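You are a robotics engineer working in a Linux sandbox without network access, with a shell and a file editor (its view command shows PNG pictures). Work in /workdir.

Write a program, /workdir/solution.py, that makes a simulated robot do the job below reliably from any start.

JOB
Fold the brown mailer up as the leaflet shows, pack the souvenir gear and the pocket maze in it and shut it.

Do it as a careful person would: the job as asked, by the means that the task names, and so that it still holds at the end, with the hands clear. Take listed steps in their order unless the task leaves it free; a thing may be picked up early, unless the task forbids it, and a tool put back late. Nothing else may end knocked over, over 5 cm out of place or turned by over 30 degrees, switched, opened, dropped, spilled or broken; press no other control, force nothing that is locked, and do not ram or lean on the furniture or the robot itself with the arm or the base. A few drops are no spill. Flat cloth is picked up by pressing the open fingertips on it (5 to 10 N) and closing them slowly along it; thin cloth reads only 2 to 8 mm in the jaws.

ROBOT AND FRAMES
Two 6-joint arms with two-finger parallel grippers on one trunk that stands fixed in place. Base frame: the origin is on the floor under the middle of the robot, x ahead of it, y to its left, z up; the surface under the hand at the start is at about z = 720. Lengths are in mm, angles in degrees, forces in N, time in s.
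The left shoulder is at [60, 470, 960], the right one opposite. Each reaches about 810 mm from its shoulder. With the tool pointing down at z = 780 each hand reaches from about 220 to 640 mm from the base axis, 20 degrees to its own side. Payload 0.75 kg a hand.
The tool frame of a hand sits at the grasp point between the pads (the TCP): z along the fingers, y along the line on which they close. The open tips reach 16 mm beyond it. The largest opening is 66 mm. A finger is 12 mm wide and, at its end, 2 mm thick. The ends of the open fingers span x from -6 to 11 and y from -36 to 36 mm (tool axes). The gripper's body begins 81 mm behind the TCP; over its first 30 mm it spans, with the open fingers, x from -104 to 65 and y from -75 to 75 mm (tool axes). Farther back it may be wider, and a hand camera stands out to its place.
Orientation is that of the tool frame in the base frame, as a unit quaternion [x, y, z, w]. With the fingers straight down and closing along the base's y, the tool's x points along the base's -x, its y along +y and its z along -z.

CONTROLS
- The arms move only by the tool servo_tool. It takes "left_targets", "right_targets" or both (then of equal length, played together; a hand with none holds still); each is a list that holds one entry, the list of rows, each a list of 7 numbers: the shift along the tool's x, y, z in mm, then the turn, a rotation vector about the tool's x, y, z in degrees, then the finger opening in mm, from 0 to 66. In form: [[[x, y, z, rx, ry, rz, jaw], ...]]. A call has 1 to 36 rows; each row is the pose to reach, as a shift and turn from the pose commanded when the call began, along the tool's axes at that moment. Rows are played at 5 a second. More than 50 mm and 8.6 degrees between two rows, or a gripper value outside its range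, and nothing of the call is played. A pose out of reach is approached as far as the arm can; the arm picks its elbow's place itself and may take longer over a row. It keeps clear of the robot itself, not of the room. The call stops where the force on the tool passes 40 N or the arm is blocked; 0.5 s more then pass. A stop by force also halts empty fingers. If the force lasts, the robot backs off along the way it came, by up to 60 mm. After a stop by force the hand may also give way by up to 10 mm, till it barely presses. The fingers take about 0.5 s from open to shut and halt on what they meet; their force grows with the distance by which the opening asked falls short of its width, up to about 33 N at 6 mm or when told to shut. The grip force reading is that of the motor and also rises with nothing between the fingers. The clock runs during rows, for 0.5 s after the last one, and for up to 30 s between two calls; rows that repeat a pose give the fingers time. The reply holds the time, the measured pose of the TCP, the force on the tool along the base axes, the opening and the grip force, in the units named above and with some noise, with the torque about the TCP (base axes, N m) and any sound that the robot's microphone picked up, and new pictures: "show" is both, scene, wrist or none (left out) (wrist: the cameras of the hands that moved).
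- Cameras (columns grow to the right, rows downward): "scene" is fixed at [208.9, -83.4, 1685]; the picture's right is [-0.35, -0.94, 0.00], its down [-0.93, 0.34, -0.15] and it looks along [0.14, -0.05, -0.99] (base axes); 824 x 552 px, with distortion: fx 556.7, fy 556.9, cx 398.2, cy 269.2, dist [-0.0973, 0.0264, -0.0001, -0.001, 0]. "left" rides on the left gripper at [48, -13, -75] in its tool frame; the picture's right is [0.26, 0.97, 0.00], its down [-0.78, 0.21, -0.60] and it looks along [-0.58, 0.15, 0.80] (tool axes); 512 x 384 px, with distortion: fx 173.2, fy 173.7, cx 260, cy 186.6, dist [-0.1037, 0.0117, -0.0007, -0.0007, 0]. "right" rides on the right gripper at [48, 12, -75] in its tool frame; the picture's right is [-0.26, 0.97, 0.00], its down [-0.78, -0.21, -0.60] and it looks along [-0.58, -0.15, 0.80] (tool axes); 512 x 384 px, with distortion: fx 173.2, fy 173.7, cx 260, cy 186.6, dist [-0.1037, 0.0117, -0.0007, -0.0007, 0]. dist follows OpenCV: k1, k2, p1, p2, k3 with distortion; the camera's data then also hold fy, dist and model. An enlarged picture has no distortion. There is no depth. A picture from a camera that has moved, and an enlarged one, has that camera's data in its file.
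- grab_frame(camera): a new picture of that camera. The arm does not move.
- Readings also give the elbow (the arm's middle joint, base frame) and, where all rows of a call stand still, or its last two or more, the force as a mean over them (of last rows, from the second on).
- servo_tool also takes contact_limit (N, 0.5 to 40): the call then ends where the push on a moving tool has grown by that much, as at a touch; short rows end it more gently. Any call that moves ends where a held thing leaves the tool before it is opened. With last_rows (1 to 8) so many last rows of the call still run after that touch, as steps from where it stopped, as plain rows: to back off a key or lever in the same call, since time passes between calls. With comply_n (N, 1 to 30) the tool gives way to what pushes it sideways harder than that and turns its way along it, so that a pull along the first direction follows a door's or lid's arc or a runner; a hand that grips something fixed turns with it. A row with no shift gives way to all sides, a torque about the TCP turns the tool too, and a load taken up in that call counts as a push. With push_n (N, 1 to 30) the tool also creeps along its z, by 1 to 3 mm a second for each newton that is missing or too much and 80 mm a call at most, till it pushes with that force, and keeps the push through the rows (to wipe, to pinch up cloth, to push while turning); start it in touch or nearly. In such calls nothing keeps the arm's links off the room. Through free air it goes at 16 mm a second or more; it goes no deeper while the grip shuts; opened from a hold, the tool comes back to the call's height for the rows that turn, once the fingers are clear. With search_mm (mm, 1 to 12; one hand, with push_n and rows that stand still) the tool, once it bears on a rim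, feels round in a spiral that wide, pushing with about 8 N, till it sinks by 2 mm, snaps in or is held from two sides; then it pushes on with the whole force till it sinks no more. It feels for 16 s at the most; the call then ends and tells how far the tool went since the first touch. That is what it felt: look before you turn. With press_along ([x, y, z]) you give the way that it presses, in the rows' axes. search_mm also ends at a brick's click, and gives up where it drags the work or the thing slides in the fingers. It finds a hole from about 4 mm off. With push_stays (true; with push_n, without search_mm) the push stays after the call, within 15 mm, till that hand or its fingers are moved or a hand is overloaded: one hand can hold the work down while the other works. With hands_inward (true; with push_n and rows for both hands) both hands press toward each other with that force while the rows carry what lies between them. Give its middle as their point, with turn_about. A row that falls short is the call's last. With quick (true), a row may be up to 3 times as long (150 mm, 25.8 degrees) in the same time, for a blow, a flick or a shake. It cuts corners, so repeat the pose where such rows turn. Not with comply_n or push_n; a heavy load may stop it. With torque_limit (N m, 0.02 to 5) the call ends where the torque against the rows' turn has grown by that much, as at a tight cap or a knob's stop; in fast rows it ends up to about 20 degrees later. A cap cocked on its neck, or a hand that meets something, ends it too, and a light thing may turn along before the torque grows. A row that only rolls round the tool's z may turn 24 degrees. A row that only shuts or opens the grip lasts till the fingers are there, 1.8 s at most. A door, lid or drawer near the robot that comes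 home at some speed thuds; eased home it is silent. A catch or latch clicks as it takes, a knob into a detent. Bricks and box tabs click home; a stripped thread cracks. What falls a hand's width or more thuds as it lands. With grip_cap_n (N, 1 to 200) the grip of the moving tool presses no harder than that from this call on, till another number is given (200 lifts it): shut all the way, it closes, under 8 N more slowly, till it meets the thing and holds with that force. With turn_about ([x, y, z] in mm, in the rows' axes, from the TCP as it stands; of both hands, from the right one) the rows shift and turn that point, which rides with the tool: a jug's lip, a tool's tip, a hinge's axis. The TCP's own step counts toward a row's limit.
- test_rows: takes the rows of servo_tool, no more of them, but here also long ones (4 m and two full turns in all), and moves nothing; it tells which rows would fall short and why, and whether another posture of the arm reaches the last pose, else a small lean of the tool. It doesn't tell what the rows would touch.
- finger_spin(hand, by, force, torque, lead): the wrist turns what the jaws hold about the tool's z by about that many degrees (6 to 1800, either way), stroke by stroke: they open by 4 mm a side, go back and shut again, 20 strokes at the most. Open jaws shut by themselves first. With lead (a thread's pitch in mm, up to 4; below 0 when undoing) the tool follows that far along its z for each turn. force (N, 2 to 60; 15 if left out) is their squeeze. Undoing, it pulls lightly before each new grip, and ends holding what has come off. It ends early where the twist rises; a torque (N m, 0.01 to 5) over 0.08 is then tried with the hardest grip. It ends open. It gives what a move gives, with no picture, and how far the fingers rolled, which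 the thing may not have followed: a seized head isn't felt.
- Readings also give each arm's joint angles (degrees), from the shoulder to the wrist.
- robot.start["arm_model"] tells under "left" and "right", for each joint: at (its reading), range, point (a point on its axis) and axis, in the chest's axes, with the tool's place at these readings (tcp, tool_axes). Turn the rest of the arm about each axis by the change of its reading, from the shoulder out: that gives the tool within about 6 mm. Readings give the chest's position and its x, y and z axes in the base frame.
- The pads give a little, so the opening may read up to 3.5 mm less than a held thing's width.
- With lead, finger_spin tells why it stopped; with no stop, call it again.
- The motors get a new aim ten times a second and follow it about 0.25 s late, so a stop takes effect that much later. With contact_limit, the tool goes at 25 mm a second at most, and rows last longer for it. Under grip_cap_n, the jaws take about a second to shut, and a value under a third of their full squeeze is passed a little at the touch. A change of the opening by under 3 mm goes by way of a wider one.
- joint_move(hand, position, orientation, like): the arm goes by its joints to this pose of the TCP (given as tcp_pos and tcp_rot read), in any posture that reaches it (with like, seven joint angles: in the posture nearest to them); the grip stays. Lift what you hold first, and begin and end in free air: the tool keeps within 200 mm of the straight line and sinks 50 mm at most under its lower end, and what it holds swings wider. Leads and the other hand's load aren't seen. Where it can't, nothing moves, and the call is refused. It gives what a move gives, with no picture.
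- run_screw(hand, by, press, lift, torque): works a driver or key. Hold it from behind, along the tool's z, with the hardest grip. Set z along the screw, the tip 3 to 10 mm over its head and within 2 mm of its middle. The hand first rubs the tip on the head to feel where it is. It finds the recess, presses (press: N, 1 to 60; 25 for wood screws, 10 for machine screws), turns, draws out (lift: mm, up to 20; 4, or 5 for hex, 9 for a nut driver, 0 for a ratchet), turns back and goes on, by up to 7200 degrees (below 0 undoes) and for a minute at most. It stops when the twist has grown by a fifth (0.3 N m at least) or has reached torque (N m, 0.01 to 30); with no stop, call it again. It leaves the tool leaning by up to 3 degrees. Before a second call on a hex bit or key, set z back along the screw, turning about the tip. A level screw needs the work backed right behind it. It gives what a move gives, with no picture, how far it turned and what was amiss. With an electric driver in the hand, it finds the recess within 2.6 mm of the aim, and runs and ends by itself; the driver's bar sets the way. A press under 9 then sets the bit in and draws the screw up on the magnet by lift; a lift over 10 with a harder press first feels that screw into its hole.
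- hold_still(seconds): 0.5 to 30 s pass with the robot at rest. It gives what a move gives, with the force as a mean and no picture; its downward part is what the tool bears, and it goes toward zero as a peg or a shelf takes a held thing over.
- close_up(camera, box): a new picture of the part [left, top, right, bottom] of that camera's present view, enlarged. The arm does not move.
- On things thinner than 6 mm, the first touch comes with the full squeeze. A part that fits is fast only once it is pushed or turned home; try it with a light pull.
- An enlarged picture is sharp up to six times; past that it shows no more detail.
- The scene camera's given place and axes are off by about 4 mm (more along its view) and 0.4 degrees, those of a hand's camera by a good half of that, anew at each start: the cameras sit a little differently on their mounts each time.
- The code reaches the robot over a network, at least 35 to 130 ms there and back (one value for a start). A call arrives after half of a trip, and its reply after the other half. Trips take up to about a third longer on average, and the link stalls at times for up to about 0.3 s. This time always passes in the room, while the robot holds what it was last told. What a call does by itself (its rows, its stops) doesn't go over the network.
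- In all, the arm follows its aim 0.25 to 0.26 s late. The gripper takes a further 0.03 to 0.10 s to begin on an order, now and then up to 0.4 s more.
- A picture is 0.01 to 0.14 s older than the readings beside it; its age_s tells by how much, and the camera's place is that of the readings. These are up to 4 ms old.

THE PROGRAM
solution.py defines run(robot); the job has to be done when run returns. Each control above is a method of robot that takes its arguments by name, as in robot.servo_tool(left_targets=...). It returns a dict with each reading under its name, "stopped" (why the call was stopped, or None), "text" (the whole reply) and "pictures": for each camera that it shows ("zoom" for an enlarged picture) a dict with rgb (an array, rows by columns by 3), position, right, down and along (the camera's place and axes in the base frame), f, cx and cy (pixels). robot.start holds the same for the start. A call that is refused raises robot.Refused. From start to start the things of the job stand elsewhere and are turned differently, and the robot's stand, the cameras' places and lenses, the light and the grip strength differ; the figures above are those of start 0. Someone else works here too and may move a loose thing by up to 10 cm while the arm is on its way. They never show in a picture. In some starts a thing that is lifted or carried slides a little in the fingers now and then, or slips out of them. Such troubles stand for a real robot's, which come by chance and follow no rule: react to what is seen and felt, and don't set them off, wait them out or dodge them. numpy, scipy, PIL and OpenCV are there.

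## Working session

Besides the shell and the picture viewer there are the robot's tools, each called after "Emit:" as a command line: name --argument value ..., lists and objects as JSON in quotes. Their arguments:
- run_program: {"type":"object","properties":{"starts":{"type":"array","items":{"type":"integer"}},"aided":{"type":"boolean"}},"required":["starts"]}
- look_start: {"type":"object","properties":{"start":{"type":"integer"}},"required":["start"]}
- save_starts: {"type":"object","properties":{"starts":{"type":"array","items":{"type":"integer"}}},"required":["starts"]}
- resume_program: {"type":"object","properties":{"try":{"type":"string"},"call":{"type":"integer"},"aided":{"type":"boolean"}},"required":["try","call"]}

Start 0 reads:
time: 0.0
left_tcp_pos: [353.9, 17.1, 993.0]
left_tcp_rot: [0.0, 1.0, 0.006, -0.003]
left_contact_force: [0.8, 0.0, 0.8]
left_moment: [0.03, 0.01, -0.01]
left_grip_width: 66.2
left_grip_force: 0.1
left_joint angles: [57.0, 42.7, 0.0, 37.1, 0.0, 101.0, 57.0]
left_elbow: [193.7, 264.1, 1140.3]
right_tcp_pos: [369.2, -315.3, 1013.7]
right_tcp_rot: [-0.001, 1.0, -0.002, -0.003]
right_contact_force: [0.1, -0.5, -1.4]
right_moment: [0.04, 0.04, -0.01]
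right_grip_width: 66.1
right_grip_force: 0.1
right_joint angles: [26.6, -1.6, 0.0, 100.9, -0.1, 81.2, 26.4]
right_elbow: [106.4, -443.6, 1263.4]
chest position: [0.0, -0.1, 960.0]
chest axes: [[1.0, 0.0004, 0.0], [-0.0004, 1.0, 0.0], [0.0, 0.0, 1.0]]
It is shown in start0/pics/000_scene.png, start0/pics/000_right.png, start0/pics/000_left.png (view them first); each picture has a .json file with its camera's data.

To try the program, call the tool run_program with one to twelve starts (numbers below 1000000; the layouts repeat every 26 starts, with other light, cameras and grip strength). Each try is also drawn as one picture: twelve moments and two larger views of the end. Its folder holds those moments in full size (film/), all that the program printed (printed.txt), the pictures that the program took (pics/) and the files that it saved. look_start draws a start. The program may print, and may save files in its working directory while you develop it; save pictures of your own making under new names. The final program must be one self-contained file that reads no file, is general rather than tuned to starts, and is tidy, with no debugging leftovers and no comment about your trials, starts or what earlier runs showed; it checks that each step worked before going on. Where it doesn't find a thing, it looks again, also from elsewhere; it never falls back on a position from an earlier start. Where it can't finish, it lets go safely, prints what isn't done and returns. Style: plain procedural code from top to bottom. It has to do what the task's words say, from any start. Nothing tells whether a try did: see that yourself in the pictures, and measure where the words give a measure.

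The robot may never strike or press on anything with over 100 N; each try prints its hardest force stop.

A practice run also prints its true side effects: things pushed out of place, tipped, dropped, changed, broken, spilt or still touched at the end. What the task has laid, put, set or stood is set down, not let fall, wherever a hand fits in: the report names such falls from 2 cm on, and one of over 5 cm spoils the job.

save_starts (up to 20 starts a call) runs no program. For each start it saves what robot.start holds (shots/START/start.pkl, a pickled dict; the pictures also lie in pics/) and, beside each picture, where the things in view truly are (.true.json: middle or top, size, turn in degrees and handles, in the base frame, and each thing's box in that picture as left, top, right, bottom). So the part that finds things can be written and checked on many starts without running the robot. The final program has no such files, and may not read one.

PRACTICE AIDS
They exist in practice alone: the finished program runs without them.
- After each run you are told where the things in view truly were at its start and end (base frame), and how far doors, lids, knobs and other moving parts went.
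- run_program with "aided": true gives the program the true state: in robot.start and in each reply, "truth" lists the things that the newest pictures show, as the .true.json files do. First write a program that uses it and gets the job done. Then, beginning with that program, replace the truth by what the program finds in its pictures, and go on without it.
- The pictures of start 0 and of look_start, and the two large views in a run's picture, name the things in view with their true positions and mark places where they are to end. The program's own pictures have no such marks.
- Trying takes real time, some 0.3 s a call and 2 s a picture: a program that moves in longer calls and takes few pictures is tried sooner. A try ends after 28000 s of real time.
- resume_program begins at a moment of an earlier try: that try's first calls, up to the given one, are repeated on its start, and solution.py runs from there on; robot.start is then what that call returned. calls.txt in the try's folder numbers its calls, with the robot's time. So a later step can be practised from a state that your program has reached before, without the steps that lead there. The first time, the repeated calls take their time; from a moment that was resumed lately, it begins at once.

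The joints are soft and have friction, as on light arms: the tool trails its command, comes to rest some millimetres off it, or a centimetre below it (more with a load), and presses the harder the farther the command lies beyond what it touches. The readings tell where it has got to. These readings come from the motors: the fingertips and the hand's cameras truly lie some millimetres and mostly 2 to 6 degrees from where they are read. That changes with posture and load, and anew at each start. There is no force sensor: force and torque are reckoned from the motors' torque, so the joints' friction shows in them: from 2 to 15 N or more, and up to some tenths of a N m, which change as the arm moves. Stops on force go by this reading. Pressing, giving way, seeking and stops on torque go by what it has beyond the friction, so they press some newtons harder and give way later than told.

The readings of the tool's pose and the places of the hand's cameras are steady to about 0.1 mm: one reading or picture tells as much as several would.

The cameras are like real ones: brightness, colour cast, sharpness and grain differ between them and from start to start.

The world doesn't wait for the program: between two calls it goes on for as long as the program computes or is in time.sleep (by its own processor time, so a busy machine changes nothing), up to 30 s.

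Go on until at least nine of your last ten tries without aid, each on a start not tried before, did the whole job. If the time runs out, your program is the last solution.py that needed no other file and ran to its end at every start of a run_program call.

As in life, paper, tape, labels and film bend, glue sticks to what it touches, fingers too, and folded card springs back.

```bash
cd /workdir; ls -laR . | head -60; cat start0/pics/*.json; nproc; free -g; python3 -c "import sys,cv2,numpy,scipy;print(sys.version,cv2.__version__,numpy.__version__,scipy.__version__)"; pip list 2>/dev/null
```

```text
.:
total 16
drwxr-xr-x  4 agent agent 4096 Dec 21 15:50 .
drwxr-xr-x 22 root  root  4096 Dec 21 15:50 ..
drwxr-xr-x  2 agent agent 4096 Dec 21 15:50 pics
drwxr-xr-x  3 agent agent 4096 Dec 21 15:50 start0

./pics:
total 8
drwxr-xr-x 2 agent agent 4096 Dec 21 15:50 .
drwxr-xr-x 4 agent agent 4096 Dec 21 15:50 ..

./start0:
total 12
drwxr-xr-x 3 agent agent 4096 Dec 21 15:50 .
drwxr-xr-x 4 agent agent 4096 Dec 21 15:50 ..
drwxr-xr-x 2 agent agent 4096 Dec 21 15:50 pics

./start0/pics:
total 1092
drwxr-xr-x 2 agent agent   4096 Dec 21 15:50 .
drwxr-xr-x 3 agent agent   4096 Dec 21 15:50 ..
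-rw-r--r-- 1 agent agent    274 Jan  1  1970 000_left.json
-rw-r--r-- 1 agent agent 269217 Jan  1  1970 000_left.png
-rw-r--r-- 1 agent agent    279 Jan  1  1970 000_right.json
-rw-r--r-- 1 agent agent 245359 Jan  1  1970 000_right.png
-rw-r--r-- 1 agent agent    276 Jan  1  1970 000_scene.json
-rw-r--r-- 1 agent agent 580968 Jan  1  1970 000_scene.png
{"position": [306.4, 3.6, 1068.6], "right": [-0.2561, 0.9665, 0.0123], "down": [0.7803, 0.1992, 0.5928], "along": [0.5705, 0.1614, -0.8053], "f": 173.2, "cx": 260.0, "cy": 186.6, "fy": 173.7, "dist": [-0.1037, 0.0117, -0.0007, -0.0007, 0], "model": "radial", "age_s": 0.104}{"position": [322.7, -302.7, 1088.8], "right": [0.2534, 0.9674, -0.0073], "down": [0.7805, -0.1999, 0.5922], "along": [0.5715, -0.1557, -0.8057], "f": 173.2, "cx": 260.0, "cy": 186.6, "fy": 173.7, "dist": [-0.1037, 0.0117, -0.0007, -0.0007, 0], "model": "radial", "age_s": 0.109}{"position": [208.9, -83.4, 1685.0], "right": [-0.3469, -0.9379, 0.0], "down": [-0.9278, 0.3432, -0.1467], "along": [0.1376, -0.0509, -0.9892], "f": 556.7, "cx": 398.2, "cy": 269.2, "fy": 556.9, "dist": [-0.0973, 0.0264, -0.0001, -0.001, 0], "model": "radial", "age_s": 0.093}2
               total        used        free      shared  buff/cache   available
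Mem:               3           0           3           0           0           3
Swap:              0           0           0
3.13.15 (main, Aug  5 2026, 12:25:43) [GCC 15.3.0] 4.12.0 2.3.5 1.16.1
```

View /workdir/start0/pics/000_scene.png

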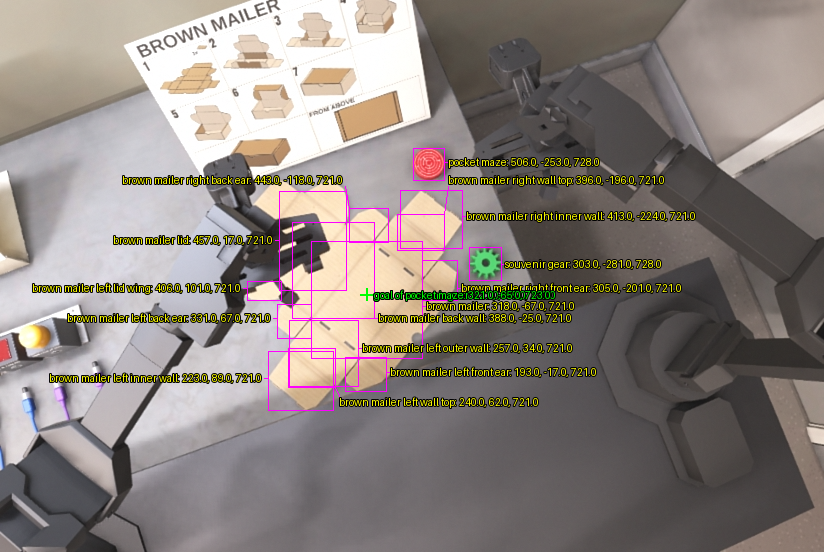

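View /workdir/start0/pics/000_right.png

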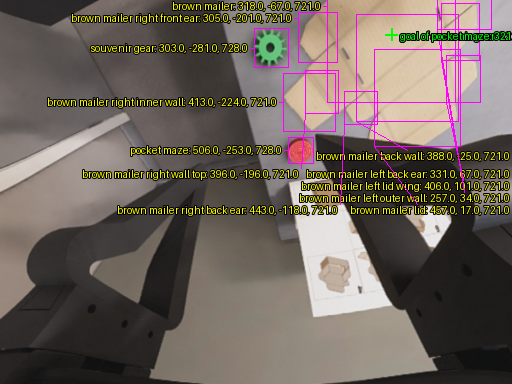

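View /workdir/start0/pics/000_left.png

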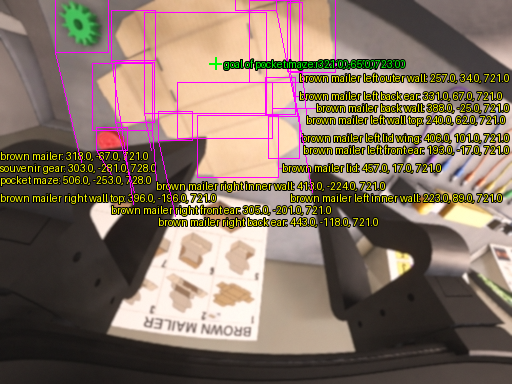

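Emit:
save_starts --starts '[0,1,2,3,4,5,6,7,8,9,10,11,12,13,14,15,16,17,18,19]'

```text
shots/0: start.pkl, pics/000_scene.true.json, pics/000_right.true.json, pics/000_left.true.json
shots/1: start.pkl, pics/000_scene.true.json, pics/000_right.true.json, pics/000_left.true.json
shots/2: start.pkl, pics/000_scene.true.json, pics/000_right.true.json, pics/000_left.true.json
shots/3: start.pkl, pics/000_scene.true.json, pics/000_right.true.json, pics/000_left.true.json
shots/4: start.pkl, pics/000_scene.true.json, pics/000_right.true.json, pics/000_left.true.json
shots/5: start.pkl, pics/000_scene.true.json, pics/000_right.true.json, pics/000_left.true.json
shots/6: start.pkl, pics/000_scene.true.json, pics/000_right.true.json, pics/000_left.true.json
shots/7: start.pkl, pics/000_scene.true.json, pics/000_right.true.json, pics/000_left.true.json
shots/8: start.pkl, pics/000_scene.true.json, pics/000_right.true.json, pics/000_left.true.json
shots/9: start.pkl, pics/000_scene.true.json, pics/000_right.true.json, pics/000_left.true.json
shots/10: start.pkl, pics/000_scene.true.json, pics/000_right.true.json, pics/000_left.true.json
shots/11: start.pkl, pics/000_scene.true.json, pics/000_right.true.json, pics/000_left.true.json
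shots/12: start.pkl, pics/000_scene.true.json, pics/000_right.true.json, pics/000_left.true.json
shots/13: start.pkl, pics/000_scene.true.json, pics/000_right.true.json, pics/000_left.true.json
shots/14: start.pkl, pics/000_scene.true.json, pics/000_right.true.json, pics/000_left.true.json
shots/15: start.pkl, pics/000_scene.true.json, pics/000_right.true.json, pics/000_left.true.json
shots/16: start.pkl, pics/000_scene.true.json, pics/000_right.true.json, pics/000_left.true.json
shots/17: start.pkl, pics/000_scene.true.json, pics/000_right.true.json, pics/000_left.true.json
shots/18: start.pkl, pics/000_scene.true.json, pics/000_right.true.json, pics/000_left.true.json
shots/19: start.pkl, pics/000_scene.true.json, pics/000_right.true.json, pics/000_left.true.json
```

Emit:
save_starts --starts '[20,21,22,23,24,25]'

```text
shots/20: start.pkl, pics/000_scene.true.json, pics/000_right.true.json, pics/000_left.true.json
shots/21: start.pkl, pics/000_scene.true.json, pics/000_right.true.json, pics/000_left.true.json
shots/22: start.pkl, pics/000_scene.true.json, pics/000_right.true.json, pics/000_left.true.json
shots/23: start.pkl, pics/000_scene.true.json, pics/000_right.true.json, pics/000_left.true.json
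shots/24: start.pkl, pics/000_scene.true.json, pics/000_right.true.json, pics/000_left.true.json
shots/25: start.pkl, pics/000_scene.true.json, pics/000_right.true.json, pics/000_left.true.json
```

```bash
cd /workdir; ls -R shots/0; cat shots/0/pics/000_scene.true.json; python3 -c "
import pickle
s=pickle.load(open('shots/0/start.pkl','rb'))
for k,v in s.items():
    if k=='pictures':
        for c,p in v.items(): print(c,{a:(b if a!='rgb' else b.shape) for a,b in p.items()})
    else: print(k,':',v)
"
```

```text
shots/0:
pics
start.pkl

shots/0/pics:
000_left.json
000_left.png
000_left.true.json
000_right.json
000_right.png
000_right.true.json
000_scene.json
000_scene.png
000_scene.true.json
{"time_s": 0.0, "things": [{"name": "brown mailer", "centre": [318.0, -67.0, 721.0], "size": [176.0, 105.0, 3.0], "yaw": -59.0, "tilt": 0, "foot_top_z": [720.0, 723.0], "box": [311, 241, 422, 358]}, {"name": "souvenir gear", "centre": [303.0, -281.0, 728.0], "size": [55.0, 55.0, 17.0], "yaw": 103.0, "tilt": 0, "foot_top_z": [720.0, 737.0], "box": [469, 247, 501, 280]}, {"name": "brown mailer inside", "top": [321.0, -65.0, 723.0], "size": [132.0, 78.0], "yaw": -59.0}, {"name": "pocket maze", "centre": [506.0, -253.0, 728.0], "size": [56.0, 56.0, 16.0], "yaw": -45.0, "tilt": 0, "foot_top_z": [720.0, 736.0], "box": [413, 148, 444, 180]}, {"name": "brown mailer left back ear", "centre": [331.0, 67.0, 721.0], "handles": [[319.0, 80.0, 721.0]], "moves": "turns", "axis": [0.86, 0.52, 0.0], "pivot": [345.0, 48.0, 721.0], "now": 0.0, "shut_open": [90.0, 0.0], "box": [277, 304, 311, 338]}, {"name": "brown mailer back wall", "centre": [388.0, -25.0, 721.0], "moves": "turns", "axis": [0.52, -0.86, 0.0], "pivot": [363.0, -40.0, 721.0], "now": -0.0, "shut_open": [90.0, 0.0], "box": [292, 222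, 374, 318]}, {"name": "brown mailer left lid wing", "centre": [406.0, 101.0, 721.0], "handles": [[404.0, 124.0, 721.0]], "moves": "turns", "axis": [0.86, 0.52, 0.0], "pivot": [416.0, 82.0, 721.0], "now": 0.0, "shut_open": [90.0, 0.0], "box": [247, 281, 281, 300]}, {"name": "brown mailer left outer wall", "centre": [257.0, 34.0, 721.0], "moves": "turns", "axis": [0.86, 0.52, 0.0], "pivot": [272.0, 8.0, 721.0], "now": -0.0, "shut_open": [90.0, 0.0], "box": [289, 320, 358, 386]}, {"name": "brown mailer lid", "centre": [457.0, 17.0, 721.0], "moves": "turns", "axis": [0.52, -0.86, 0.0], "pivot": [413.0, -10.0, 721.0], "now": -0.0, "shut_open": [90.0, 0.0], "box": [279, 191, 346, 290]}, {"name": "brown mailer left wall top", "centre": [240.0, 62.0, 721.0], "moves": "turns", "axis": [0.86, 0.52, 0.0], "pivot": [242.0, 59.0, 721.0], "now": 0.0, "shut_open": [90.0, 0.0], "box": [288, 348, 335, 387]}, {"name": "brown mailer right inner wall", "centre": [413.0, -224.0, 721.0], "handles": [[424.0, -242.0, 721.0]], "moves": "turns", "axis": [-0.86, -0.52, 0.0], "pivot": [398.0, -199.0, 721.0], "now": 0.0, "shut_open": [90.0, 0.0], "box": [400, 190, 462, 248]}, {"name": "brown mailer left inner wall", "centre": [223.0, 89.0, 721.0], "handles": [[212.0, 108.0, 721.0]], "moves": "turns", "axis": [0.86, 0.52, 0.0], "pivot": [238.0, 65.0, 721.0], "now": 0.0, "shut_open": [90.0, 0.0], "box": [268, 351, 333, 410]}, {"name": "brown mailer right wall top", "centre": [396.0, -196.0, 721.0], "moves": "turns", "axis": [-0.86, -0.52, 0.0], "pivot": [394.0, -193.0, 721.0], "now": 0.0, "shut_open": [90.0, 0.0], "box": [397, 214, 444, 250]}, {"name": "brown mailer right front ear", "centre": [305.0, -201.0, 721.0], "handles": [[317.0, -214.0, 721.0]], "moves": "turns", "axis": [-0.86, -0.52, 0.0],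 "pivot": [291.0, -183.0, 721.0], "now": -0.0, "shut_open": [90.0, 0.0], "box": [422, 260, 457, 300]}, {"name": "brown mailer right back ear", "centre": [443.0, -118.0, 721.0], "handles": [[448.0, -135.0, 721.0]], "moves": "turns", "axis": [-0.86, -0.52, 0.0], "pivot": [433.0, -97.0, 721.0], "now": 0.0, "shut_open": [90.0, 0.0], "box": [349, 208, 388, 242]}, {"name": "brown mailer left front ear", "centre": [193.0, -17.0, 721.0], "handles": [[187.0, 0.0, 721.0]], "moves": "turns", "axis": [0.86, 0.52, 0.0], "pivot": [203.0, -38.0, 721.0], "now": -0.0, "shut_open": [90.0, 0.0], "box": [345, 357, 386, 391]}]}stopped : None
text : time: 0.0
left_tcp_pos: [353.9, 17.1, 993.0]
left_tcp_rot: [0.0, 1.0, 0.006, -0.003]
left_contact_force: [0.8, 0.0, 0.8]
left_moment: [0.03, 0.01, -0.01]
left_grip_width: 66.2
left_grip_force: 0.1
left_joint angles: [57.0, 42.7, 0.0, 37.1, 0.0, 101.0, 57.0]
left_elbow: [193.7, 264.1, 1140.3]
right_tcp_pos: [369.2, -315.3, 1013.7]
right_tcp_rot: [-0.001, 1.0, -0.002, -0.003]
right_contact_force: [0.1, -0.5, -1.4]
right_moment: [0.04, 0.04, -0.01]
right_grip_width: 66.1
right_grip_force: 0.1
right_joint angles: [26.6, -1.6, 0.0, 100.9, -0.1, 81.2, 26.4]
right_elbow: [106.4, -443.6, 1263.4]
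chest position: [0.0, -0.1, 960.0]
chest axes: [[1.0, 0.0004, 0.0], [-0.0004, 1.0, 0.0], [0.0, 0.0, 1.0]]
time : 0.0
left_tcp_pos : [353.9, 17.1, 993.0]
left_tcp_rot : [0.0, 1.0, 0.006, -0.003]
left_contact_force : [0.8, 0.0, 0.8]
left_moment : [0.03, 0.01, -0.01]
left_grip_width : 66.2
left_grip_force : 0.1
left_joint angles : [57.0, 42.7, 0.0, 37.1, 0.0, 101.0, 57.0]
left_elbow : [193.7, 264.1, 1140.3]
right_tcp_pos : [369.2, -315.3, 1013.7]
right_tcp_rot : [-0.001, 1.0, -0.002, -0.003]
right_contact_force : [0.1, -0.5, -1.4]
right_moment : [0.04, 0.04, -0.01]
right_grip_width : 66.1
right_grip_force : 0.1
right_joint angles : [26.6, -1.6, 0.0, 100.9, -0.1, 81.2, 26.4]
right_elbow : [106.4, -443.6, 1263.4]
chest position : [0.0, -0.1, 960.0]
chest axes : [[1.0, 0.0004, 0.0], [-0.0004, 1.0, 0.0], [0.0, 0.0, 1.0]]
scene {'position': array([ 208.9,  -83.4, 1685. ]), 'right': array([-0.3469, -0.9379,  0.    ]), 'down': array([-0.9278,  0.3432, -0.1467]), 'along': array([ 0.1376, -0.0509, -0.9892]), 'f': 556.7, 'cx': 398.2, 'cy': 269.2, 'fy': 556.9, 'dist': array([-0.0973,  0.0264, -0.0001, -0.001 ,  0.    ]), 'model': 'radial', 'age_s': 0.093, 'rgb': (552, 824, 3)}
right {'position': array([ 322.7, -302.7, 1088.8]), 'right': array([ 0.2534,  0.9674, -0.0073]), 'down': array([ 0.7805, -0.1999,  0.5922]), 'along': array([ 0.5715, -0.1557, -0.8057]), 'f': 173.2, 'cx': 260.0, 'cy': 186.6, 'fy': 173.7, 'dist': array([-0.1037,  0.0117, -0.0007, -0.0007,  0.    ]), 'model': 'radial', 'age_s': 0.109, 'rgb': (384, 512, 3)}
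left {'position': array([ 306.4,    3.6, 1068.6]), 'right': array([-0.2561,  0.9665,  0.0123]), 'down': array([0.7803, 0.1992, 0.5928]), 'along': array([ 0.5705,  0.1614, -0.8053]), 'f': 173.2, 'cx': 260.0, 'cy': 186.6, 'fy': 173.7, 'dist': array([-0.1037,  0.0117, -0.0007, -0.0007,  0.    ]), 'model': 'radial', 'age_s': 0.104, 'rgb': (384, 512, 3)}
arm_model : {'left': {'at': [57.04, 42.75, 0.0, 37.08, 0.0, 100.97, 56.96], 'range': [[-175.0, 175.0], [-104.0, 70.0], [0.0, 0.0], [2.0, 178.0], [-175.0, 175.0], [-105.0, 126.0], [-175.0, 175.0]], 'point': [[60.0, 470.0, -48.0], [60.0, 470.0, 0.0], [60.0, 470.0, 0.0], [194.6, 262.5, 179.9], [301.7, 97.3, 215.2], [355.3, 14.7, 232.8], [354.5, 15.9, 128.1]], 'axis': [[0.0, 0.0, -1.0], [0.839, 0.5441, 0.0], [0.0, 0.0, 0.0], [0.839, 0.5441, 0.0], [-0.5356, 0.8258, -0.1765], [0.839, 0.5441, 0.0], [0.0077, -0.0118, 0.9999]], 'slides': [False, False, False, False, False, False, False], 'tcp': [353.8, 17.1, 33.1], 'tool_axes': [[-1.0, 0.0005, 0.0069], [0.0006, 0.9999, 0.0118], [-0.0069, 0.0118, -0.9999]]}, 'right': {'at': [26.6, -1.6, 0.0, 100.86, -0.06, 81.21, 26.45], 'range': [[-175.0, 175.0], [-104.0, 70.0], [0.0, 0.0], [2.0, 178.0], [-175.0, 175.0], [-105.0, 126.0], [-175.0, 175.0]], 'point': [[60.0, -470.0, -48.1], [60.0, -470.0, 0.0], [60.0, -470.0, 0.0], [105.7, -447.1, 301.6], [282.2, -358.7, 269.4], [370.5, -314.5, 253.3], [369.8, -315.0, 148.5]], 'axis': [[0.0, 0.0, 1.0], [-0.4477, 0.8942, 0.0], [0.0, 0.0, 0.0], [-0.4477, 0.8942, 0.0], [0.8825, 0.4419, -0.1609], [-0.4479, 0.8941, -0.001], [-0.0068, -0.0046, -1.0]], 'slides': [False, False, False, False, False, False, False], 'tcp': [369.2, -315.5, 53.5], 'tool_axes': [[-1.0, -0.002, 0.006], [-0.002, 1.0, -0.0046], [-0.006, -0.0046, -1.0]]}}
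```

```bash
cd /workdir; python3 -c "
import pickle,json,cv2,numpy as np
ims=[]
for i in range(26):
    s=pickle.load(open(f'shots/{i}/start.pkl','rb'))
    t=json.load(open(f'shots/{i}/pics/000_scene.true.json'))['things']
    d={x['name']:x for x in t}
    print(i,[(n,d[n]['centre'],d[n]['size'],d[n]['yaw']) for n in d if 'size' in d[n] and 'centre' in d[n]], d.get('brown mailer inside',{}).get('size'), s['left_tcp_pos'],s['right_tcp_pos'],s['pictures']['scene']['position'])
    im=s['pictures']['scene']['rgb'][:,:,::-1].copy()
    cv2.putText(im,str(i),(10,40),0,1.4,(0,0,255),3)
    ims.append(im)
for k in range(0,26,6):
    g=ims[k:k+6]
    while len(g)<6: g.append(np.zeros_like(ims[0]))
    cv2.imwrite(f'pics/ov{k//6}.png',np.vstack([np.hstack(g[0:2]),np.hstack(g[2:4]),np.hstack(g[4:6])]))
"
```

```text
0 [('brown mailer', [318.0, -67.0, 721.0], [176.0, 105.0, 3.0], -59.0), ('souvenir gear', [303.0, -281.0, 728.0], [55.0, 55.0, 17.0], 103.0), ('pocket maze', [506.0, -253.0, 728.0], [56.0, 56.0, 16.0], -45.0)] [132.0, 78.0] [353.9, 17.1, 993.0] [369.2, -315.3, 1013.7] [ 208.9  -83.4 1685. ]
1 [('brown mailer', [388.0, 223.0, 721.0], [176.0, 105.0, 3.0], -64.0), ('souvenir gear', [458.0, -71.0, 728.0], [55.0, 55.0, 17.0], -57.0), ('pocket maze', [569.0, 41.0, 728.0], [56.0, 56.0, 16.0], 149.0)] [132.0, 78.0] [468.4, 320.7, 955.9] [383.1, -631.4, 952.0] [  77.1 -605.  1730.6]
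2 [('brown mailer', [335.0, 81.0, 721.0], [176.0, 105.0, 3.0], -109.0), ('souvenir gear', [293.0, -111.0, 731.0], [55.0, 55.0, 17.0], -66.0), ('pocket maze', [559.0, -127.0, 728.0], [56.0, 56.0, 16.0], -70.0)] [132.0, 78.0] [329.0, 130.6, 1024.4] [326.5, -136.6, 1019.5] [ 156.7  784.9 1433.9]
3 [('brown mailer', [299.0, 157.0, 721.0], [176.0, 105.0, 3.0], -68.0), ('souvenir gear', [404.0, -101.0, 728.0], [55.0, 55.0, 17.0], 23.0), ('pocket maze', [526.0, -84.0, 728.0], [56.0, 56.0, 16.0], 65.0)] [132.0, 78.0] [421.3, 288.3, 970.1] [337.2, -107.8, 1029.4] [ -92.4 -484.  1785.3]
4 [('brown mailer', [325.0, -11.0, 721.0], [176.0, 105.0, 3.0], -58.0), ('souvenir gear', [286.0, -186.0, 730.0], [55.0, 55.0, 17.0], 99.0), ('pocket maze', [531.0, -117.0, 728.0], [56.0, 56.0, 16.0], -58.0)] [132.0, 78.0] [286.4, 44.2, 1039.6] [353.4, -273.6, 983.7] [  47.2 -732.7 1824.5]
5 [('brown mailer', [289.0, 23.0, 721.0], [176.0, 105.0, 3.0], -113.0), ('souvenir gear', [323.0, -282.0, 728.0], [55.0, 55.0, 17.0], 63.0), ('pocket maze', [437.0, -141.0, 731.0], [56.0, 56.0, 16.0], 165.0)] [132.0, 78.0] [352.3, 36.1, 1025.1] [383.3, -325.1, 963.2] [ 235.5  691.4 1319.9]
6 [('brown mailer', [307.0, -39.0, 721.0], [176.0, 105.0, 3.0], -83.0), ('souvenir gear', [231.0, -217.0, 728.0], [55.0, 55.0, 17.0], 16.0), ('pocket maze', [491.0, -206.0, 728.0], [56.0, 56.0, 16.0], 146.0), ('mailer leaflet', [690.0, 35.0, 853.0], [420.0, 193.0, 265.0], -83.0)] [132.0, 78.0] [414.9, 47.8, 951.0] [371.8, -392.1, 1027.8] [-272.3 1036.  1883.8]
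7 [('brown mailer', [388.0, 144.0, 721.0], [176.0, 105.0, 3.0], -90.0), ('souvenir gear', [359.0, -144.0, 728.0], [55.0, 55.0, 17.0], -164.0), ('pocket maze', [507.0, -49.0, 728.0], [56.0, 56.0, 16.0], 144.0)] [132.0, 78.0] [372.9, 189.2, 973.7] [279.6, -77.7, 1049.2] [  77.7  899.8 1720.5]
8 [('brown mailer', [320.0, 51.0, 721.0], [176.0, 105.0, 3.0], -80.0), ('souvenir gear', [447.0, -124.0, 728.0], [55.0, 55.0, 17.0], 79.0), ('pocket maze', [601.0, -73.0, 728.0], [56.0, 56.0, 16.0], 18.0)] [132.0, 78.0] [337.7, 108.0, 1027.8] [387.3, -157.1, 962.5] [ 237.4  715.1 1367.7]
9 [('brown mailer', [362.0, 40.0, 721.0], [176.0, 105.0, 3.0], -124.0), ('souvenir gear', [364.0, -175.0, 728.0], [55.0, 55.0, 17.0], -82.0), ('pocket maze', [524.0, -168.0, 730.0], [56.0, 56.0, 16.0], 47.0)] [132.0, 78.0] [332.7, 122.4, 1041.8] [378.9, -176.2, 969.8] [  14.2 -358.1 1530.6]
10 [('brown mailer', [402.0, 178.0, 722.0], [176.0, 105.0, 3.0], -55.0), ('souvenir gear', [487.0, -99.0, 728.0], [55.0, 55.0, 17.0], -43.0), ('pocket maze', [591.0, -236.0, 728.0], [56.0, 56.0, 16.0], 134.0)] [132.0, 78.0] [379.4, 175.8, 972.5] [404.2, -106.4, 966.9] [ 148.  -375.7 1606.7]
11 [('brown mailer', [365.0, 141.0, 721.0], [176.0, 105.0, 3.0], -97.0), ('souvenir gear', [373.0, -141.0, 728.0], [55.0, 55.0, 17.0], 166.0), ('pocket maze', [608.0, -125.0, 728.0], [56.0, 56.0, 16.0], -67.0)] [132.0, 78.0] [364.5, 205.7, 1039.6] [334.2, -117.5, 1000.2] [  70.3 -269.1 1589.1]
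12 [('brown mailer', [352.0, -6.0, 721.0], [176.0, 105.0, 3.0], -56.0), ('souvenir gear', [374.0, -241.0, 728.0], [55.0, 55.0, 17.0], 115.0), ('pocket maze', [529.0, -222.0, 728.0], [56.0, 56.0, 16.0], -76.0)] [132.0, 78.0] [415.8, 44.4, 947.3] [411.2, -336.4, 1044.2] [  51.1 -448.9 1564.4]
13 [('brown mailer', [369.0, 113.0, 722.0], [176.0, 105.0, 3.0], -69.0), ('souvenir gear', [355.0, -179.0, 728.0], [55.0, 55.0, 17.0], 82.0), ('pocket maze', [478.0, -153.0, 728.0], [56.0, 56.0, 16.0], -95.0)] [132.0, 78.0] [373.4, 188.3, 988.5] [381.1, -172.1, 991.2] [ 283.3  759.4 1377. ]
14 [('brown mailer', [366.0, 133.0, 721.0], [176.0, 105.0, 3.0], -96.0), ('souvenir gear', [350.0, -147.0, 728.0], [55.0, 55.0, 17.0], 4.0), ('pocket maze', [614.0, -109.0, 728.0], [56.0, 56.0, 16.0], -152.0)] [132.0, 78.0] [382.4, 168.8, 974.1] [388.5, -154.2, 972.3] [ 196.8  691.4 1511.1]
15 [('brown mailer', [349.0, 135.0, 721.0], [176.0, 105.0, 3.0], -60.0), ('souvenir gear', [346.0, -194.0, 728.0], [55.0, 55.0, 17.0], 86.0), ('pocket maze', [560.0, -167.0, 728.0], [56.0, 56.0, 16.0], 8.0)] [132.0, 78.0] [318.6, 155.5, 1021.7] [325.6, -138.1, 1032.3] [ 146.3  676.3 1404.5]
16 [('brown mailer', [320.0, 151.0, 721.0], [176.0, 105.0, 3.0], -67.0), ('souvenir gear', [257.0, -81.0, 728.0], [55.0, 55.0, 17.0], 141.0), ('pocket maze', [543.0, -23.0, 728.0], [56.0, 56.0, 16.0], -137.0)] [132.0, 78.0] [344.8, 237.1, 1042.4] [350.1, -51.9, 990.3] [  78.5  787.5 1346.3]
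17 [('brown mailer', [264.0, 71.0, 721.0], [176.0, 105.0, 3.0], -110.0), ('souvenir gear', [220.0, -204.0, 728.0], [55.0, 55.0, 17.0], -53.0), ('pocket maze', [354.0, -204.0, 728.0], [56.0, 56.0, 16.0], -16.0)] [132.0, 78.0] [349.0, 59.8, 993.6] [357.9, -267.4, 1049.8] [ 191.9  764.  1336.9]
18 [('brown mailer', [353.0, 89.0, 721.0], [176.0, 105.0, 3.0], -81.0), ('souvenir gear', [325.0, -117.0, 731.0], [55.0, 55.0, 17.0], -112.0), ('pocket maze', [518.0, -125.0, 728.0], [56.0, 56.0, 16.0], -178.0)] [132.0, 78.0] [364.0, 206.1, 1026.5] [313.3, -164.8, 1049.4] [  43.9  706.2 1378.7]
19 [('brown mailer', [348.0, 142.0, 722.0], [176.0, 105.0, 3.0], -77.0), ('souvenir gear', [343.0, -168.0, 728.0], [55.0, 55.0, 17.0], -166.0), ('pocket maze', [489.0, -111.0, 728.0], [56.0, 56.0, 16.0], 15.0)] [132.0, 78.0] [374.4, 186.3, 963.4] [331.9, -124.2, 1054.6] [ 204.9  697.9 1465.8]
20 [('brown mailer', [305.0, 98.0, 721.0], [176.0, 105.0, 3.0], -91.0), ('souvenir gear', [334.0, -167.0, 728.0], [55.0, 55.0, 17.0], -11.0), ('pocket maze', [474.0, -200.0, 728.0], [56.0, 56.0, 16.0], 162.0)] [132.0, 78.0] [377.6, 179.4, 959.6] [360.8, -212.1, 1022.3] [   5.3  884.8 1626.6]
21 [('brown mailer', [323.0, 22.0, 721.0], [176.0, 105.0, 3.0], -90.0), ('souvenir gear', [393.0, -141.0, 730.0], [55.0, 55.0, 17.0], 8.0), ('pocket maze', [571.0, -43.0, 731.0], [56.0, 56.0, 16.0], 176.0)] [132.0, 78.0] [339.1, 103.2, 1035.0] [374.5, -186.5, 992.5] [ 306.3  681.7 1426.1]
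22 [('brown mailer', [360.0, 27.0, 721.0], [176.0, 105.0, 3.0], -127.0), ('souvenir gear', [337.0, -220.0, 728.0], [55.0, 55.0, 17.0], -133.0), ('pocket maze', [448.0, -142.0, 731.0], [56.0, 56.0, 16.0], -96.0)] [132.0, 78.0] [342.9, 87.6, 1021.5] [423.3, -208.4, 963.8] [ 301.4  627.8 1369.5]
23 [('brown mailer', [297.0, -27.0, 721.0], [176.0, 105.0, 3.0], -95.0), ('souvenir gear', [378.0, -250.0, 728.0], [55.0, 55.0, 17.0], -75.0), ('pocket maze', [591.0, -198.0, 728.0], [56.0, 56.0, 16.0], 14.0)] [132.0, 78.0] [346.1, 76.4, 1034.8] [423.5, -292.0, 1046.3] [  96.1  617.1 1288.4]
24 [('brown mailer', [385.0, 130.0, 721.0], [176.0, 105.0, 3.0], -87.0), ('souvenir gear', [325.0, -133.0, 728.0], [55.0, 55.0, 17.0], 99.0), ('pocket maze', [504.0, -106.0, 728.0], [56.0, 56.0, 16.0], 41.0)] [132.0, 78.0] [314.2, 163.6, 1052.8] [281.3, -68.8, 1046.8] [ 261.2  957.7 1678.1]
25 [('brown mailer', [336.0, 153.0, 721.0], [176.0, 105.0, 3.0], -106.0), ('souvenir gear', [371.0, -122.0, 728.0], [55.0, 55.0, 17.0], -50.0), ('pocket maze', [258.0, -39.0, 731.0], [56.0, 56.0, 16.0], 12.0)] [132.0, 78.0] [369.0, 197.9, 1034.7] [339.7, -99.4, 998.7] [ 124.9  726.7 1468.6]
```

View /workdir/pics/ov0.png

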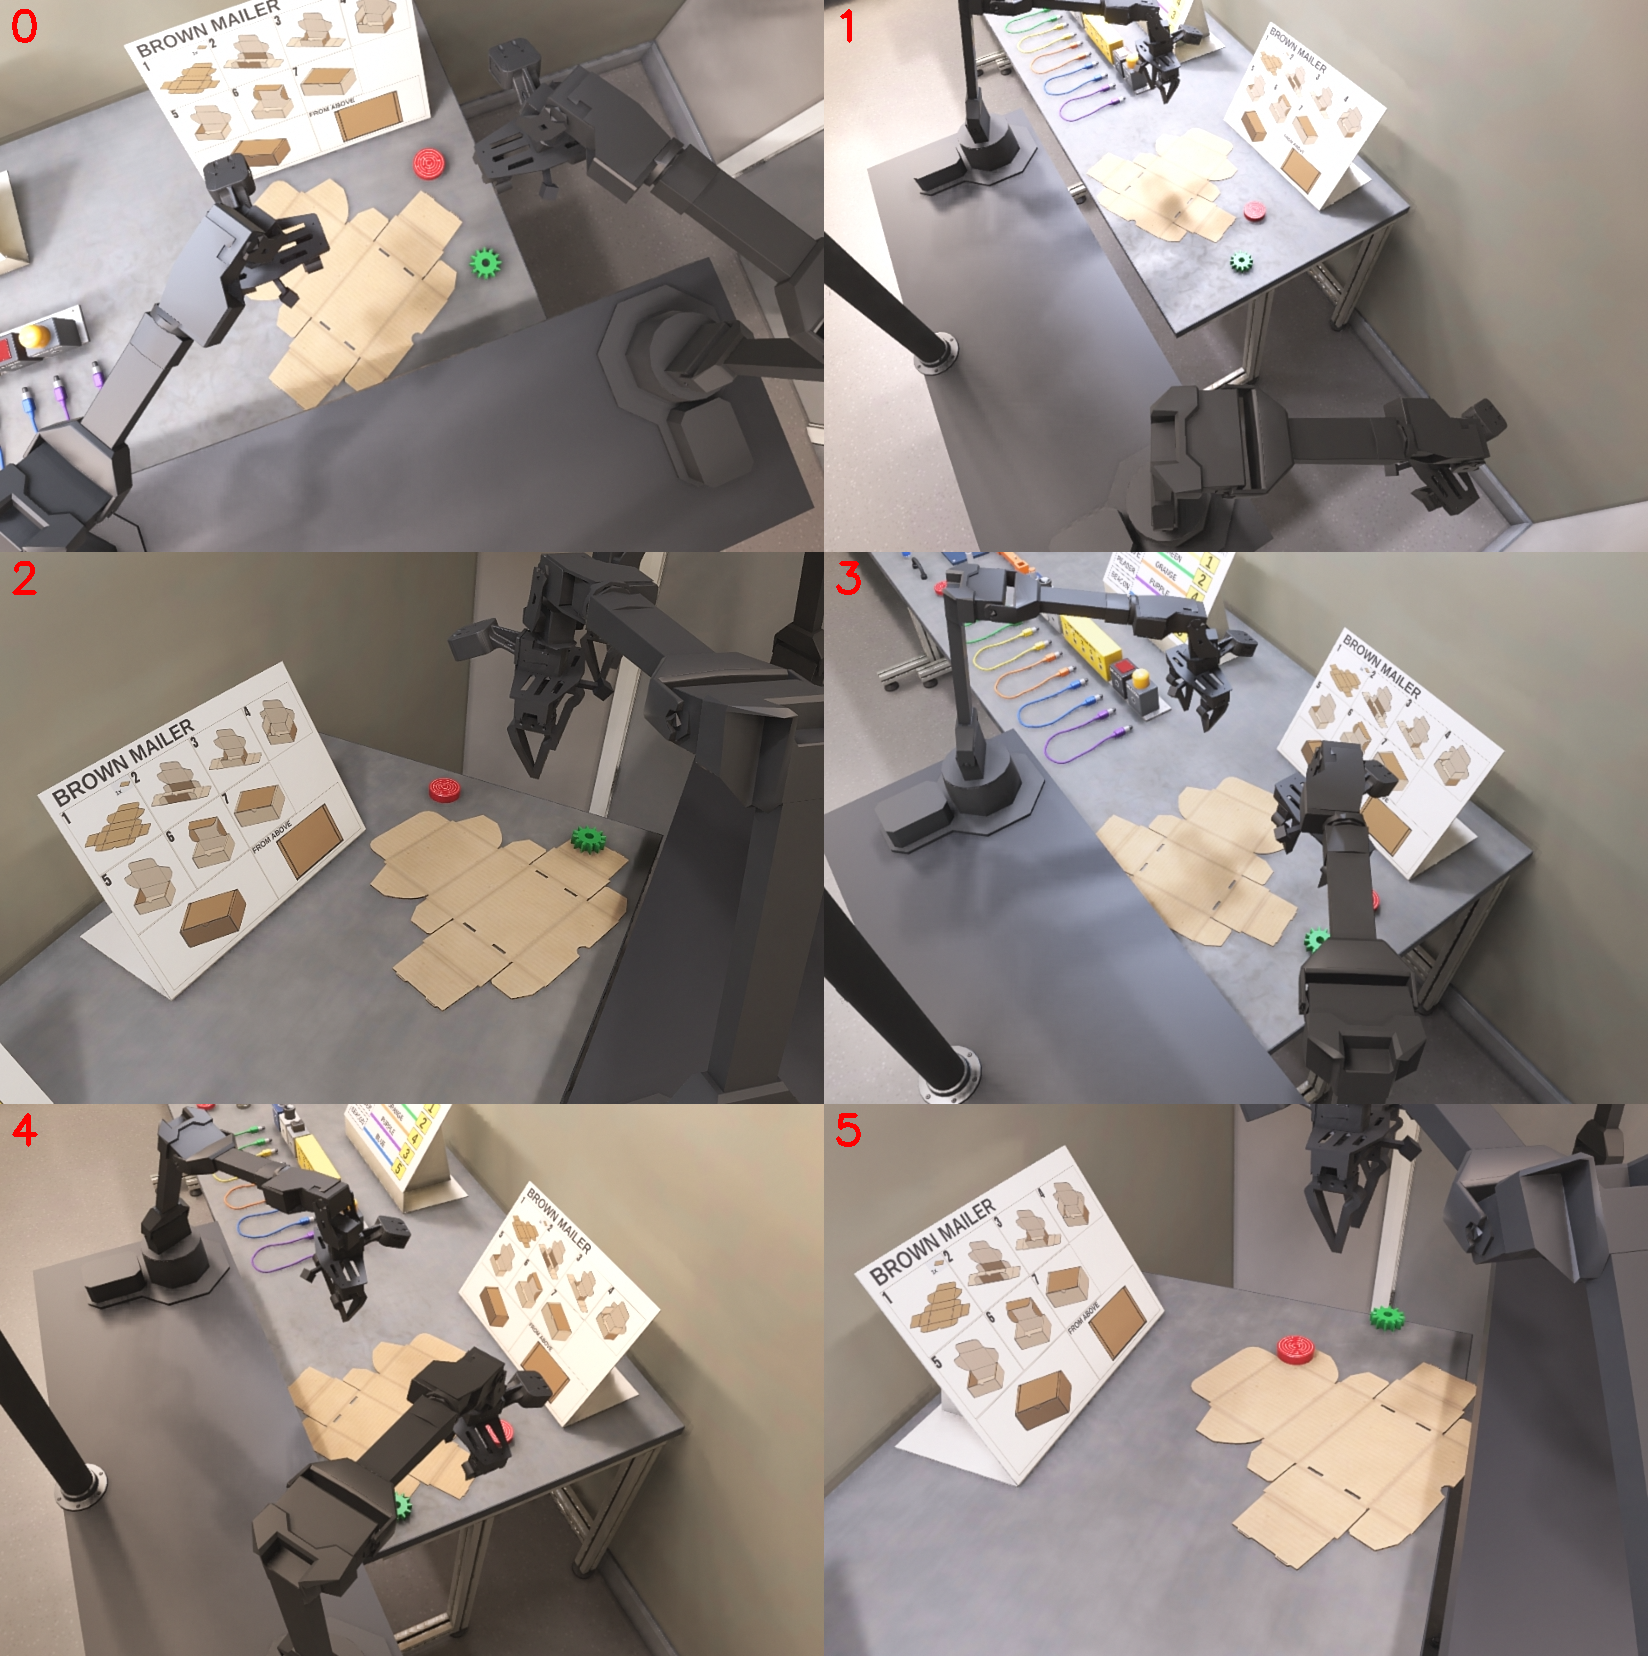

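```bash
cd /workdir; cat > solution.py <<'EOF'
import numpy as np, cv2
def run(robot):
    print(robot.start.get("truth"))
    def z(box,name):
        r=robot.close_up(camera="scene",box=box)
        print({k:(v if k!='rgb' else v.shape) for k,v in r["pictures"]["zoom"].items()})
        print(r["text"])
    z([60,170,240,310],'a')
    z([170,100,350,240],'a')
    z([80,280,260,420],'a')
    z([200,210,380,350],'a')
    z([360,240,640,470],'a')
    z([360,240,520,380],'a')
    z([380,340,540,470],'a')
    z([490,270,650,420],'a')
EOF
```

```text
(no output)
```

Emit:
run_program --starts '[2]' --aided true

```text
start 2: the program ran to its end; ended at 1 s after 8 calls; force stops 0; side effects: none; picture: runs/003_start2/film.png
truly, at the start (base frame, mm): brown mailer middle [335.0, 81.0, 721.0], turned -109.0 degrees; souvenir gear middle [293.0, -111.0, 731.0], turned -66.0 degrees; brown mailer inside top [339.0, 79.0, 723.0], turned -109.0 degrees; pocket maze middle [559.0, -127.0, 728.0], turned -70.0 degrees; brown mailer right inner wall middle [276.0, -93.0, 721.0], turned to 0.0 degrees (shut 90.0, open 0.0); brown mailer right wall top middle [287.0, -62.0, 721.0], turned to 0.0 degrees (shut 90.0, open 0.0); brown mailer front wall middle [258.0, 107.0, 722.0], turned to -0.0 degrees (shut 90.0, open 0.0); brown mailer left outer wall middle [373.0, 192.0, 721.0], turned to 0.0 degrees (shut 90.0, open 0.0); brown mailer left front ear middle [294.0, 209.0, 721.0], turned to -0.0 degrees (shut 90.0, open 0.0); brown mailer right back ear middle [377.0, -47.0, 721.0], turned to -0.0 degrees (shut 90.0, open 0.0); brown mailer right outer wall middle [297.0, -31.0, 721.0], turned to -0.0 degrees (shut 90.0, open 0.0); brown mailer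 left wall top middle [384.0, 223.0, 721.0], turned to 0.0 degrees (shut 90.0, open 0.0); brown mailer back wall middle [413.0, 54.0, 721.0], turned to -0.0 degrees (shut 90.0, open 0.0); brown mailer left back ear middle [446.0, 157.0, 721.0], turned to 0.0 degrees (shut 90.0, open 0.0); brown mailer left inner wall middle [394.0, 254.0, 721.0], turned to 0.0 degrees (shut 90.0, open 0.0); brown mailer right lid wing middle [458.0, -65.0, 721.0], turned to 0.0 degrees (shut 90.0, open 0.0)
truly, at the end (base frame, mm): brown mailer middle [335.0, 81.0, 721.0], turned -109.0 degrees; souvenir gear middle [293.0, -111.0, 731.0], turned -66.0 degrees; brown mailer inside top [339.0, 79.0, 723.0], turned -109.0 degrees; pocket maze middle [559.0, -127.0, 728.0], turned -70.0 degrees; brown mailer right inner wall middle [276.0, -93.0, 721.0], turned to 0.0 degrees (shut 90.0, open 0.0); brown mailer right wall top middle [287.0, -62.0, 721.0], turned to 0.0 degrees (shut 90.0, open 0.0); brown mailer front wall middle [258.0, 107.0, 722.0], turned to -0.0 degrees (shut 90.0, open 0.0); brown mailer left outer wall middle [373.0, 192.0, 721.0], turned to 0.0 degrees (shut 90.0, open 0.0); brown mailer left front ear middle [294.0, 209.0, 721.0], turned to -0.0 degrees (shut 90.0, open 0.0); brown mailer right back ear middle [377.0, -47.0, 721.0], turned to -0.0 degrees (shut 90.0, open 0.0); brown mailer right outer wall middle [297.0, -31.0, 721.0], turned to -0.0 degrees (shut 90.0, open 0.0); brown mailer left wall top middle [384.0, 223.0, 721.0], turned to 0.0 degrees (shut 90.0, open 0.0); brown mailer back wall middle [413.0, 54.0, 721.0], turned to -0.0 degrees (shut 90.0, open 0.0); brown mailer left back ear middle [446.0, 157.0, 721.0], turned to 0.0 degrees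 (shut 90.0, open 0.0); brown mailer left inner wall middle [394.0, 254.0, 721.0], turned to 0.0 degrees (shut 90.0, open 0.0); brown mailer right lid wing middle [458.0, -65.0, 721.0], turned to 0.0 degrees (shut 90.0, open 0.0)
truly, parts that move: brown mailer right inner wall turns from 90 (shut) to 0 (open) degrees: 0 at the start, 0 to 0 on the way, 0 at the end; brown mailer right wall top turns from 90 (shut) to 0 (open) degrees: 0 at the start, 0 to 0 on the way, 0 at the end; brown mailer front wall turns from 90 (shut) to 0 (open) degrees: -0 at the start, -0 to -0 on the way, -0 at the end; brown mailer left outer wall turns from 90 (shut) to 0 (open) degrees: 0 at the start, 0 to 0 on the way, 0 at the end; brown mailer left front ear turns from 90 (shut) to 0 (open) degrees: -0 at the start, -0 to -0 on the way, -0 at the end; brown mailer right back ear turns from 90 (shut) to 0 (open) degrees: -0 at the start, -0 to -0 on the way, -0 at the end; brown mailer right outer wall turns from 90 (shut) to 0 (open) degrees: -0 at the start, -0 to -0 on the way, -0 at the end; brown mailer left wall top turns from 90 (shut) to 0 (open) degrees: 0 at the start, 0 to 0 on the way, 0 at the end
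, 0.0], 'pivot': [463.0, -44.0, 721.0], 'now': 0.0, 'shut_open': [90.0, 0.0]}]
{'position': array([ 156.7,  784.9, 1433.9]), 'right': array([-0.8811, -0.473 ,  0.    ]), 'down': array([-0.291 ,  0.542 , -0.7884]), 'along': array([ 0.3729, -0.6946, -0.6152]), 'f': 2641.4, 'cx': 1380.4, 'cy': 389.2, 'age_s': 0.06, 'rgb': (549, 824, 3)}
3.83 times; it has an f, cx and cy of its own
{'position': array([ 156.7,  784.9, 1433.9]), 'right': array([-0.8811, -0.473 ,  0.    ]), 'down': array([-0.291 ,  0.542 , -0.7884]), 'along': array([ 0.3729, -0.6946, -0.6152]), 'f': 2654.4, 'cx': 951.1, 'cy': 661.8, 'age_s': 0.067, 'rgb': (549, 824, 3)}
3.85 times; it has an f, cx and cy of its own
{'position': array([ 156.7,  784.9, 1433.9]), 'right': array([-0.8811, -0.473 ,  0.    ]), 'down': array([-0.291 ,  0.542 , -0.7884]), 'along': array([ 0.3729, -0.6946, -0.6152]), 'f': 2635.0, 'cx': 1300.1, 'cy': -41.6, 'age_s': 0.1, 'rgb': (549, 824, 3)}
3.83 times; it has an f, cx and cy of its own
{'position': array([ 156.7,  784.9, 1433.9]), 'right': array([-0.8811, -0.473 ,  0.    ]), 'down': array([-0.291 ,  0.542 , -0.7884]), 'along': array([ 0.3729, -0.6946, -0.6152]), 'f': 2680.6, 'cx': 836.4, 'cy': 232.0, 'age_s': 0.097, 'rgb': (549, 824, 3)}
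3.89 times; it has an f, cx and cy of its own
{'position': array([ 156.7,  784.9, 1433.9]), 'right': array([-0.8811, -0.473 ,  0.    ]), 'down': array([-0.291 ,  0.542 , -0.7884]), 'along': array([ 0.3729, -0.6946, -0.6152]), 'f': 1613.2, 'cx': 167.7, 'cy': 69.1, 'age_s': 0.053, 'rgb': (549, 824, 3)}
2.34 times; it has an f, cx and cy of its own
{'position': array([ 156.7,  784.9, 1433.9]), 'right': array([-0.8811, -0.473 ,  0.    ]), 'down': array([-0.291 ,  0.542 , -0.7884]), 'along': array([ 0.3729, -0.6946, -0.6152]), 'f': 2689.0, 'cx': 247.5, 'cy': 114.2, 'age_s': 0.05, 'rgb': (549, 824, 3)}
3.90 times; it has an f, cx and cy of its own
{'position': array([ 156.7,  784.9, 1433.9]), 'right': array([-0.8811, -0.473 ,  0.    ]), 'down': array([-0.291 ,  0.542 , -0.7884]), 'along': array([ 0.3729, -0.6946, -0.6152]), 'f': 2855.8, 'cx': 151.9, 'cy': -293.8, 'age_s': 0.103, 'rgb': (549, 824, 3)}
4.15 times; it has an f, cx and cy of its own
{'position': array([ 156.7,  784.9, 1433.9]), 'right': array([-0.8811, -0.473 ,  0.    ]), 'down': array([-0.291 ,  0.542 , -0.7884]), 'along': array([ 0.3729, -0.6946, -0.6152]), 'f': 2476.6, 'cx': -214.8, 'cy': -2.9, 'age_s': 0.06, 'rgb': (549, 824, 3)}
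3.60 times; it has an f, cx and cy of its own
```

```bash
cd /workdir; ls -R runs/003_start2; cat runs/003_start2/calls.txt; python3 -c "
import cv2,numpy as np,glob
f=sorted(glob.glob('runs/003_start2/pics/*zoom*.png'));print(f)
g=[cv2.imread(x) for x in f]
cv2.imwrite('pics/a.png',np.vstack([np.hstack(g[0:2]),np.hstack(g[2:4])]))
cv2.imwrite('pics/b.png',np.vstack([np.hstack(g[4:6]),np.hstack(g[6:8])]))
"
```

```text
runs/003_start2:
calls.txt
film
film.png
pics
printed.txt
solution.py

runs/003_start2/film:
00_0s.png
01_0s.png
02_0s.png
03_0s.png
04_0s.png
05_0s.png
06_1s.png
07_1s.png
08_1s.png
09_1s.png
10_1s.png
11_1s.png

runs/003_start2/pics:
000_left.json
000_left.png
000_right.json
000_right.png
000_scene.json
000_scene.png
001_zoom.json
001_zoom.png
002_zoom.json
002_zoom.png
003_zoom.json
003_zoom.png
004_zoom.json
004_zoom.png
005_zoom.json
005_zoom.png
006_zoom.json
006_zoom.png
007_zoom.json
007_zoom.png
008_zoom.json
008_zoom.png
1 0.1 s close_up
2 0.2 s close_up
3 0.3 s close_up
4 0.5 s close_up
5 0.6 s close_up
6 0.7 s close_up
7 0.8 s close_up
8 0.9 s close_up
['runs/003_start2/pics/001_zoom.png', 'runs/003_start2/pics/002_zoom.png', 'runs/003_start2/pics/003_zoom.png', 'runs/003_start2/pics/004_zoom.png', 'runs/003_start2/pics/005_zoom.png', 'runs/003_start2/pics/006_zoom.png', 'runs/003_start2/pics/007_zoom.png', 'runs/003_start2/pics/008_zoom.png']
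```

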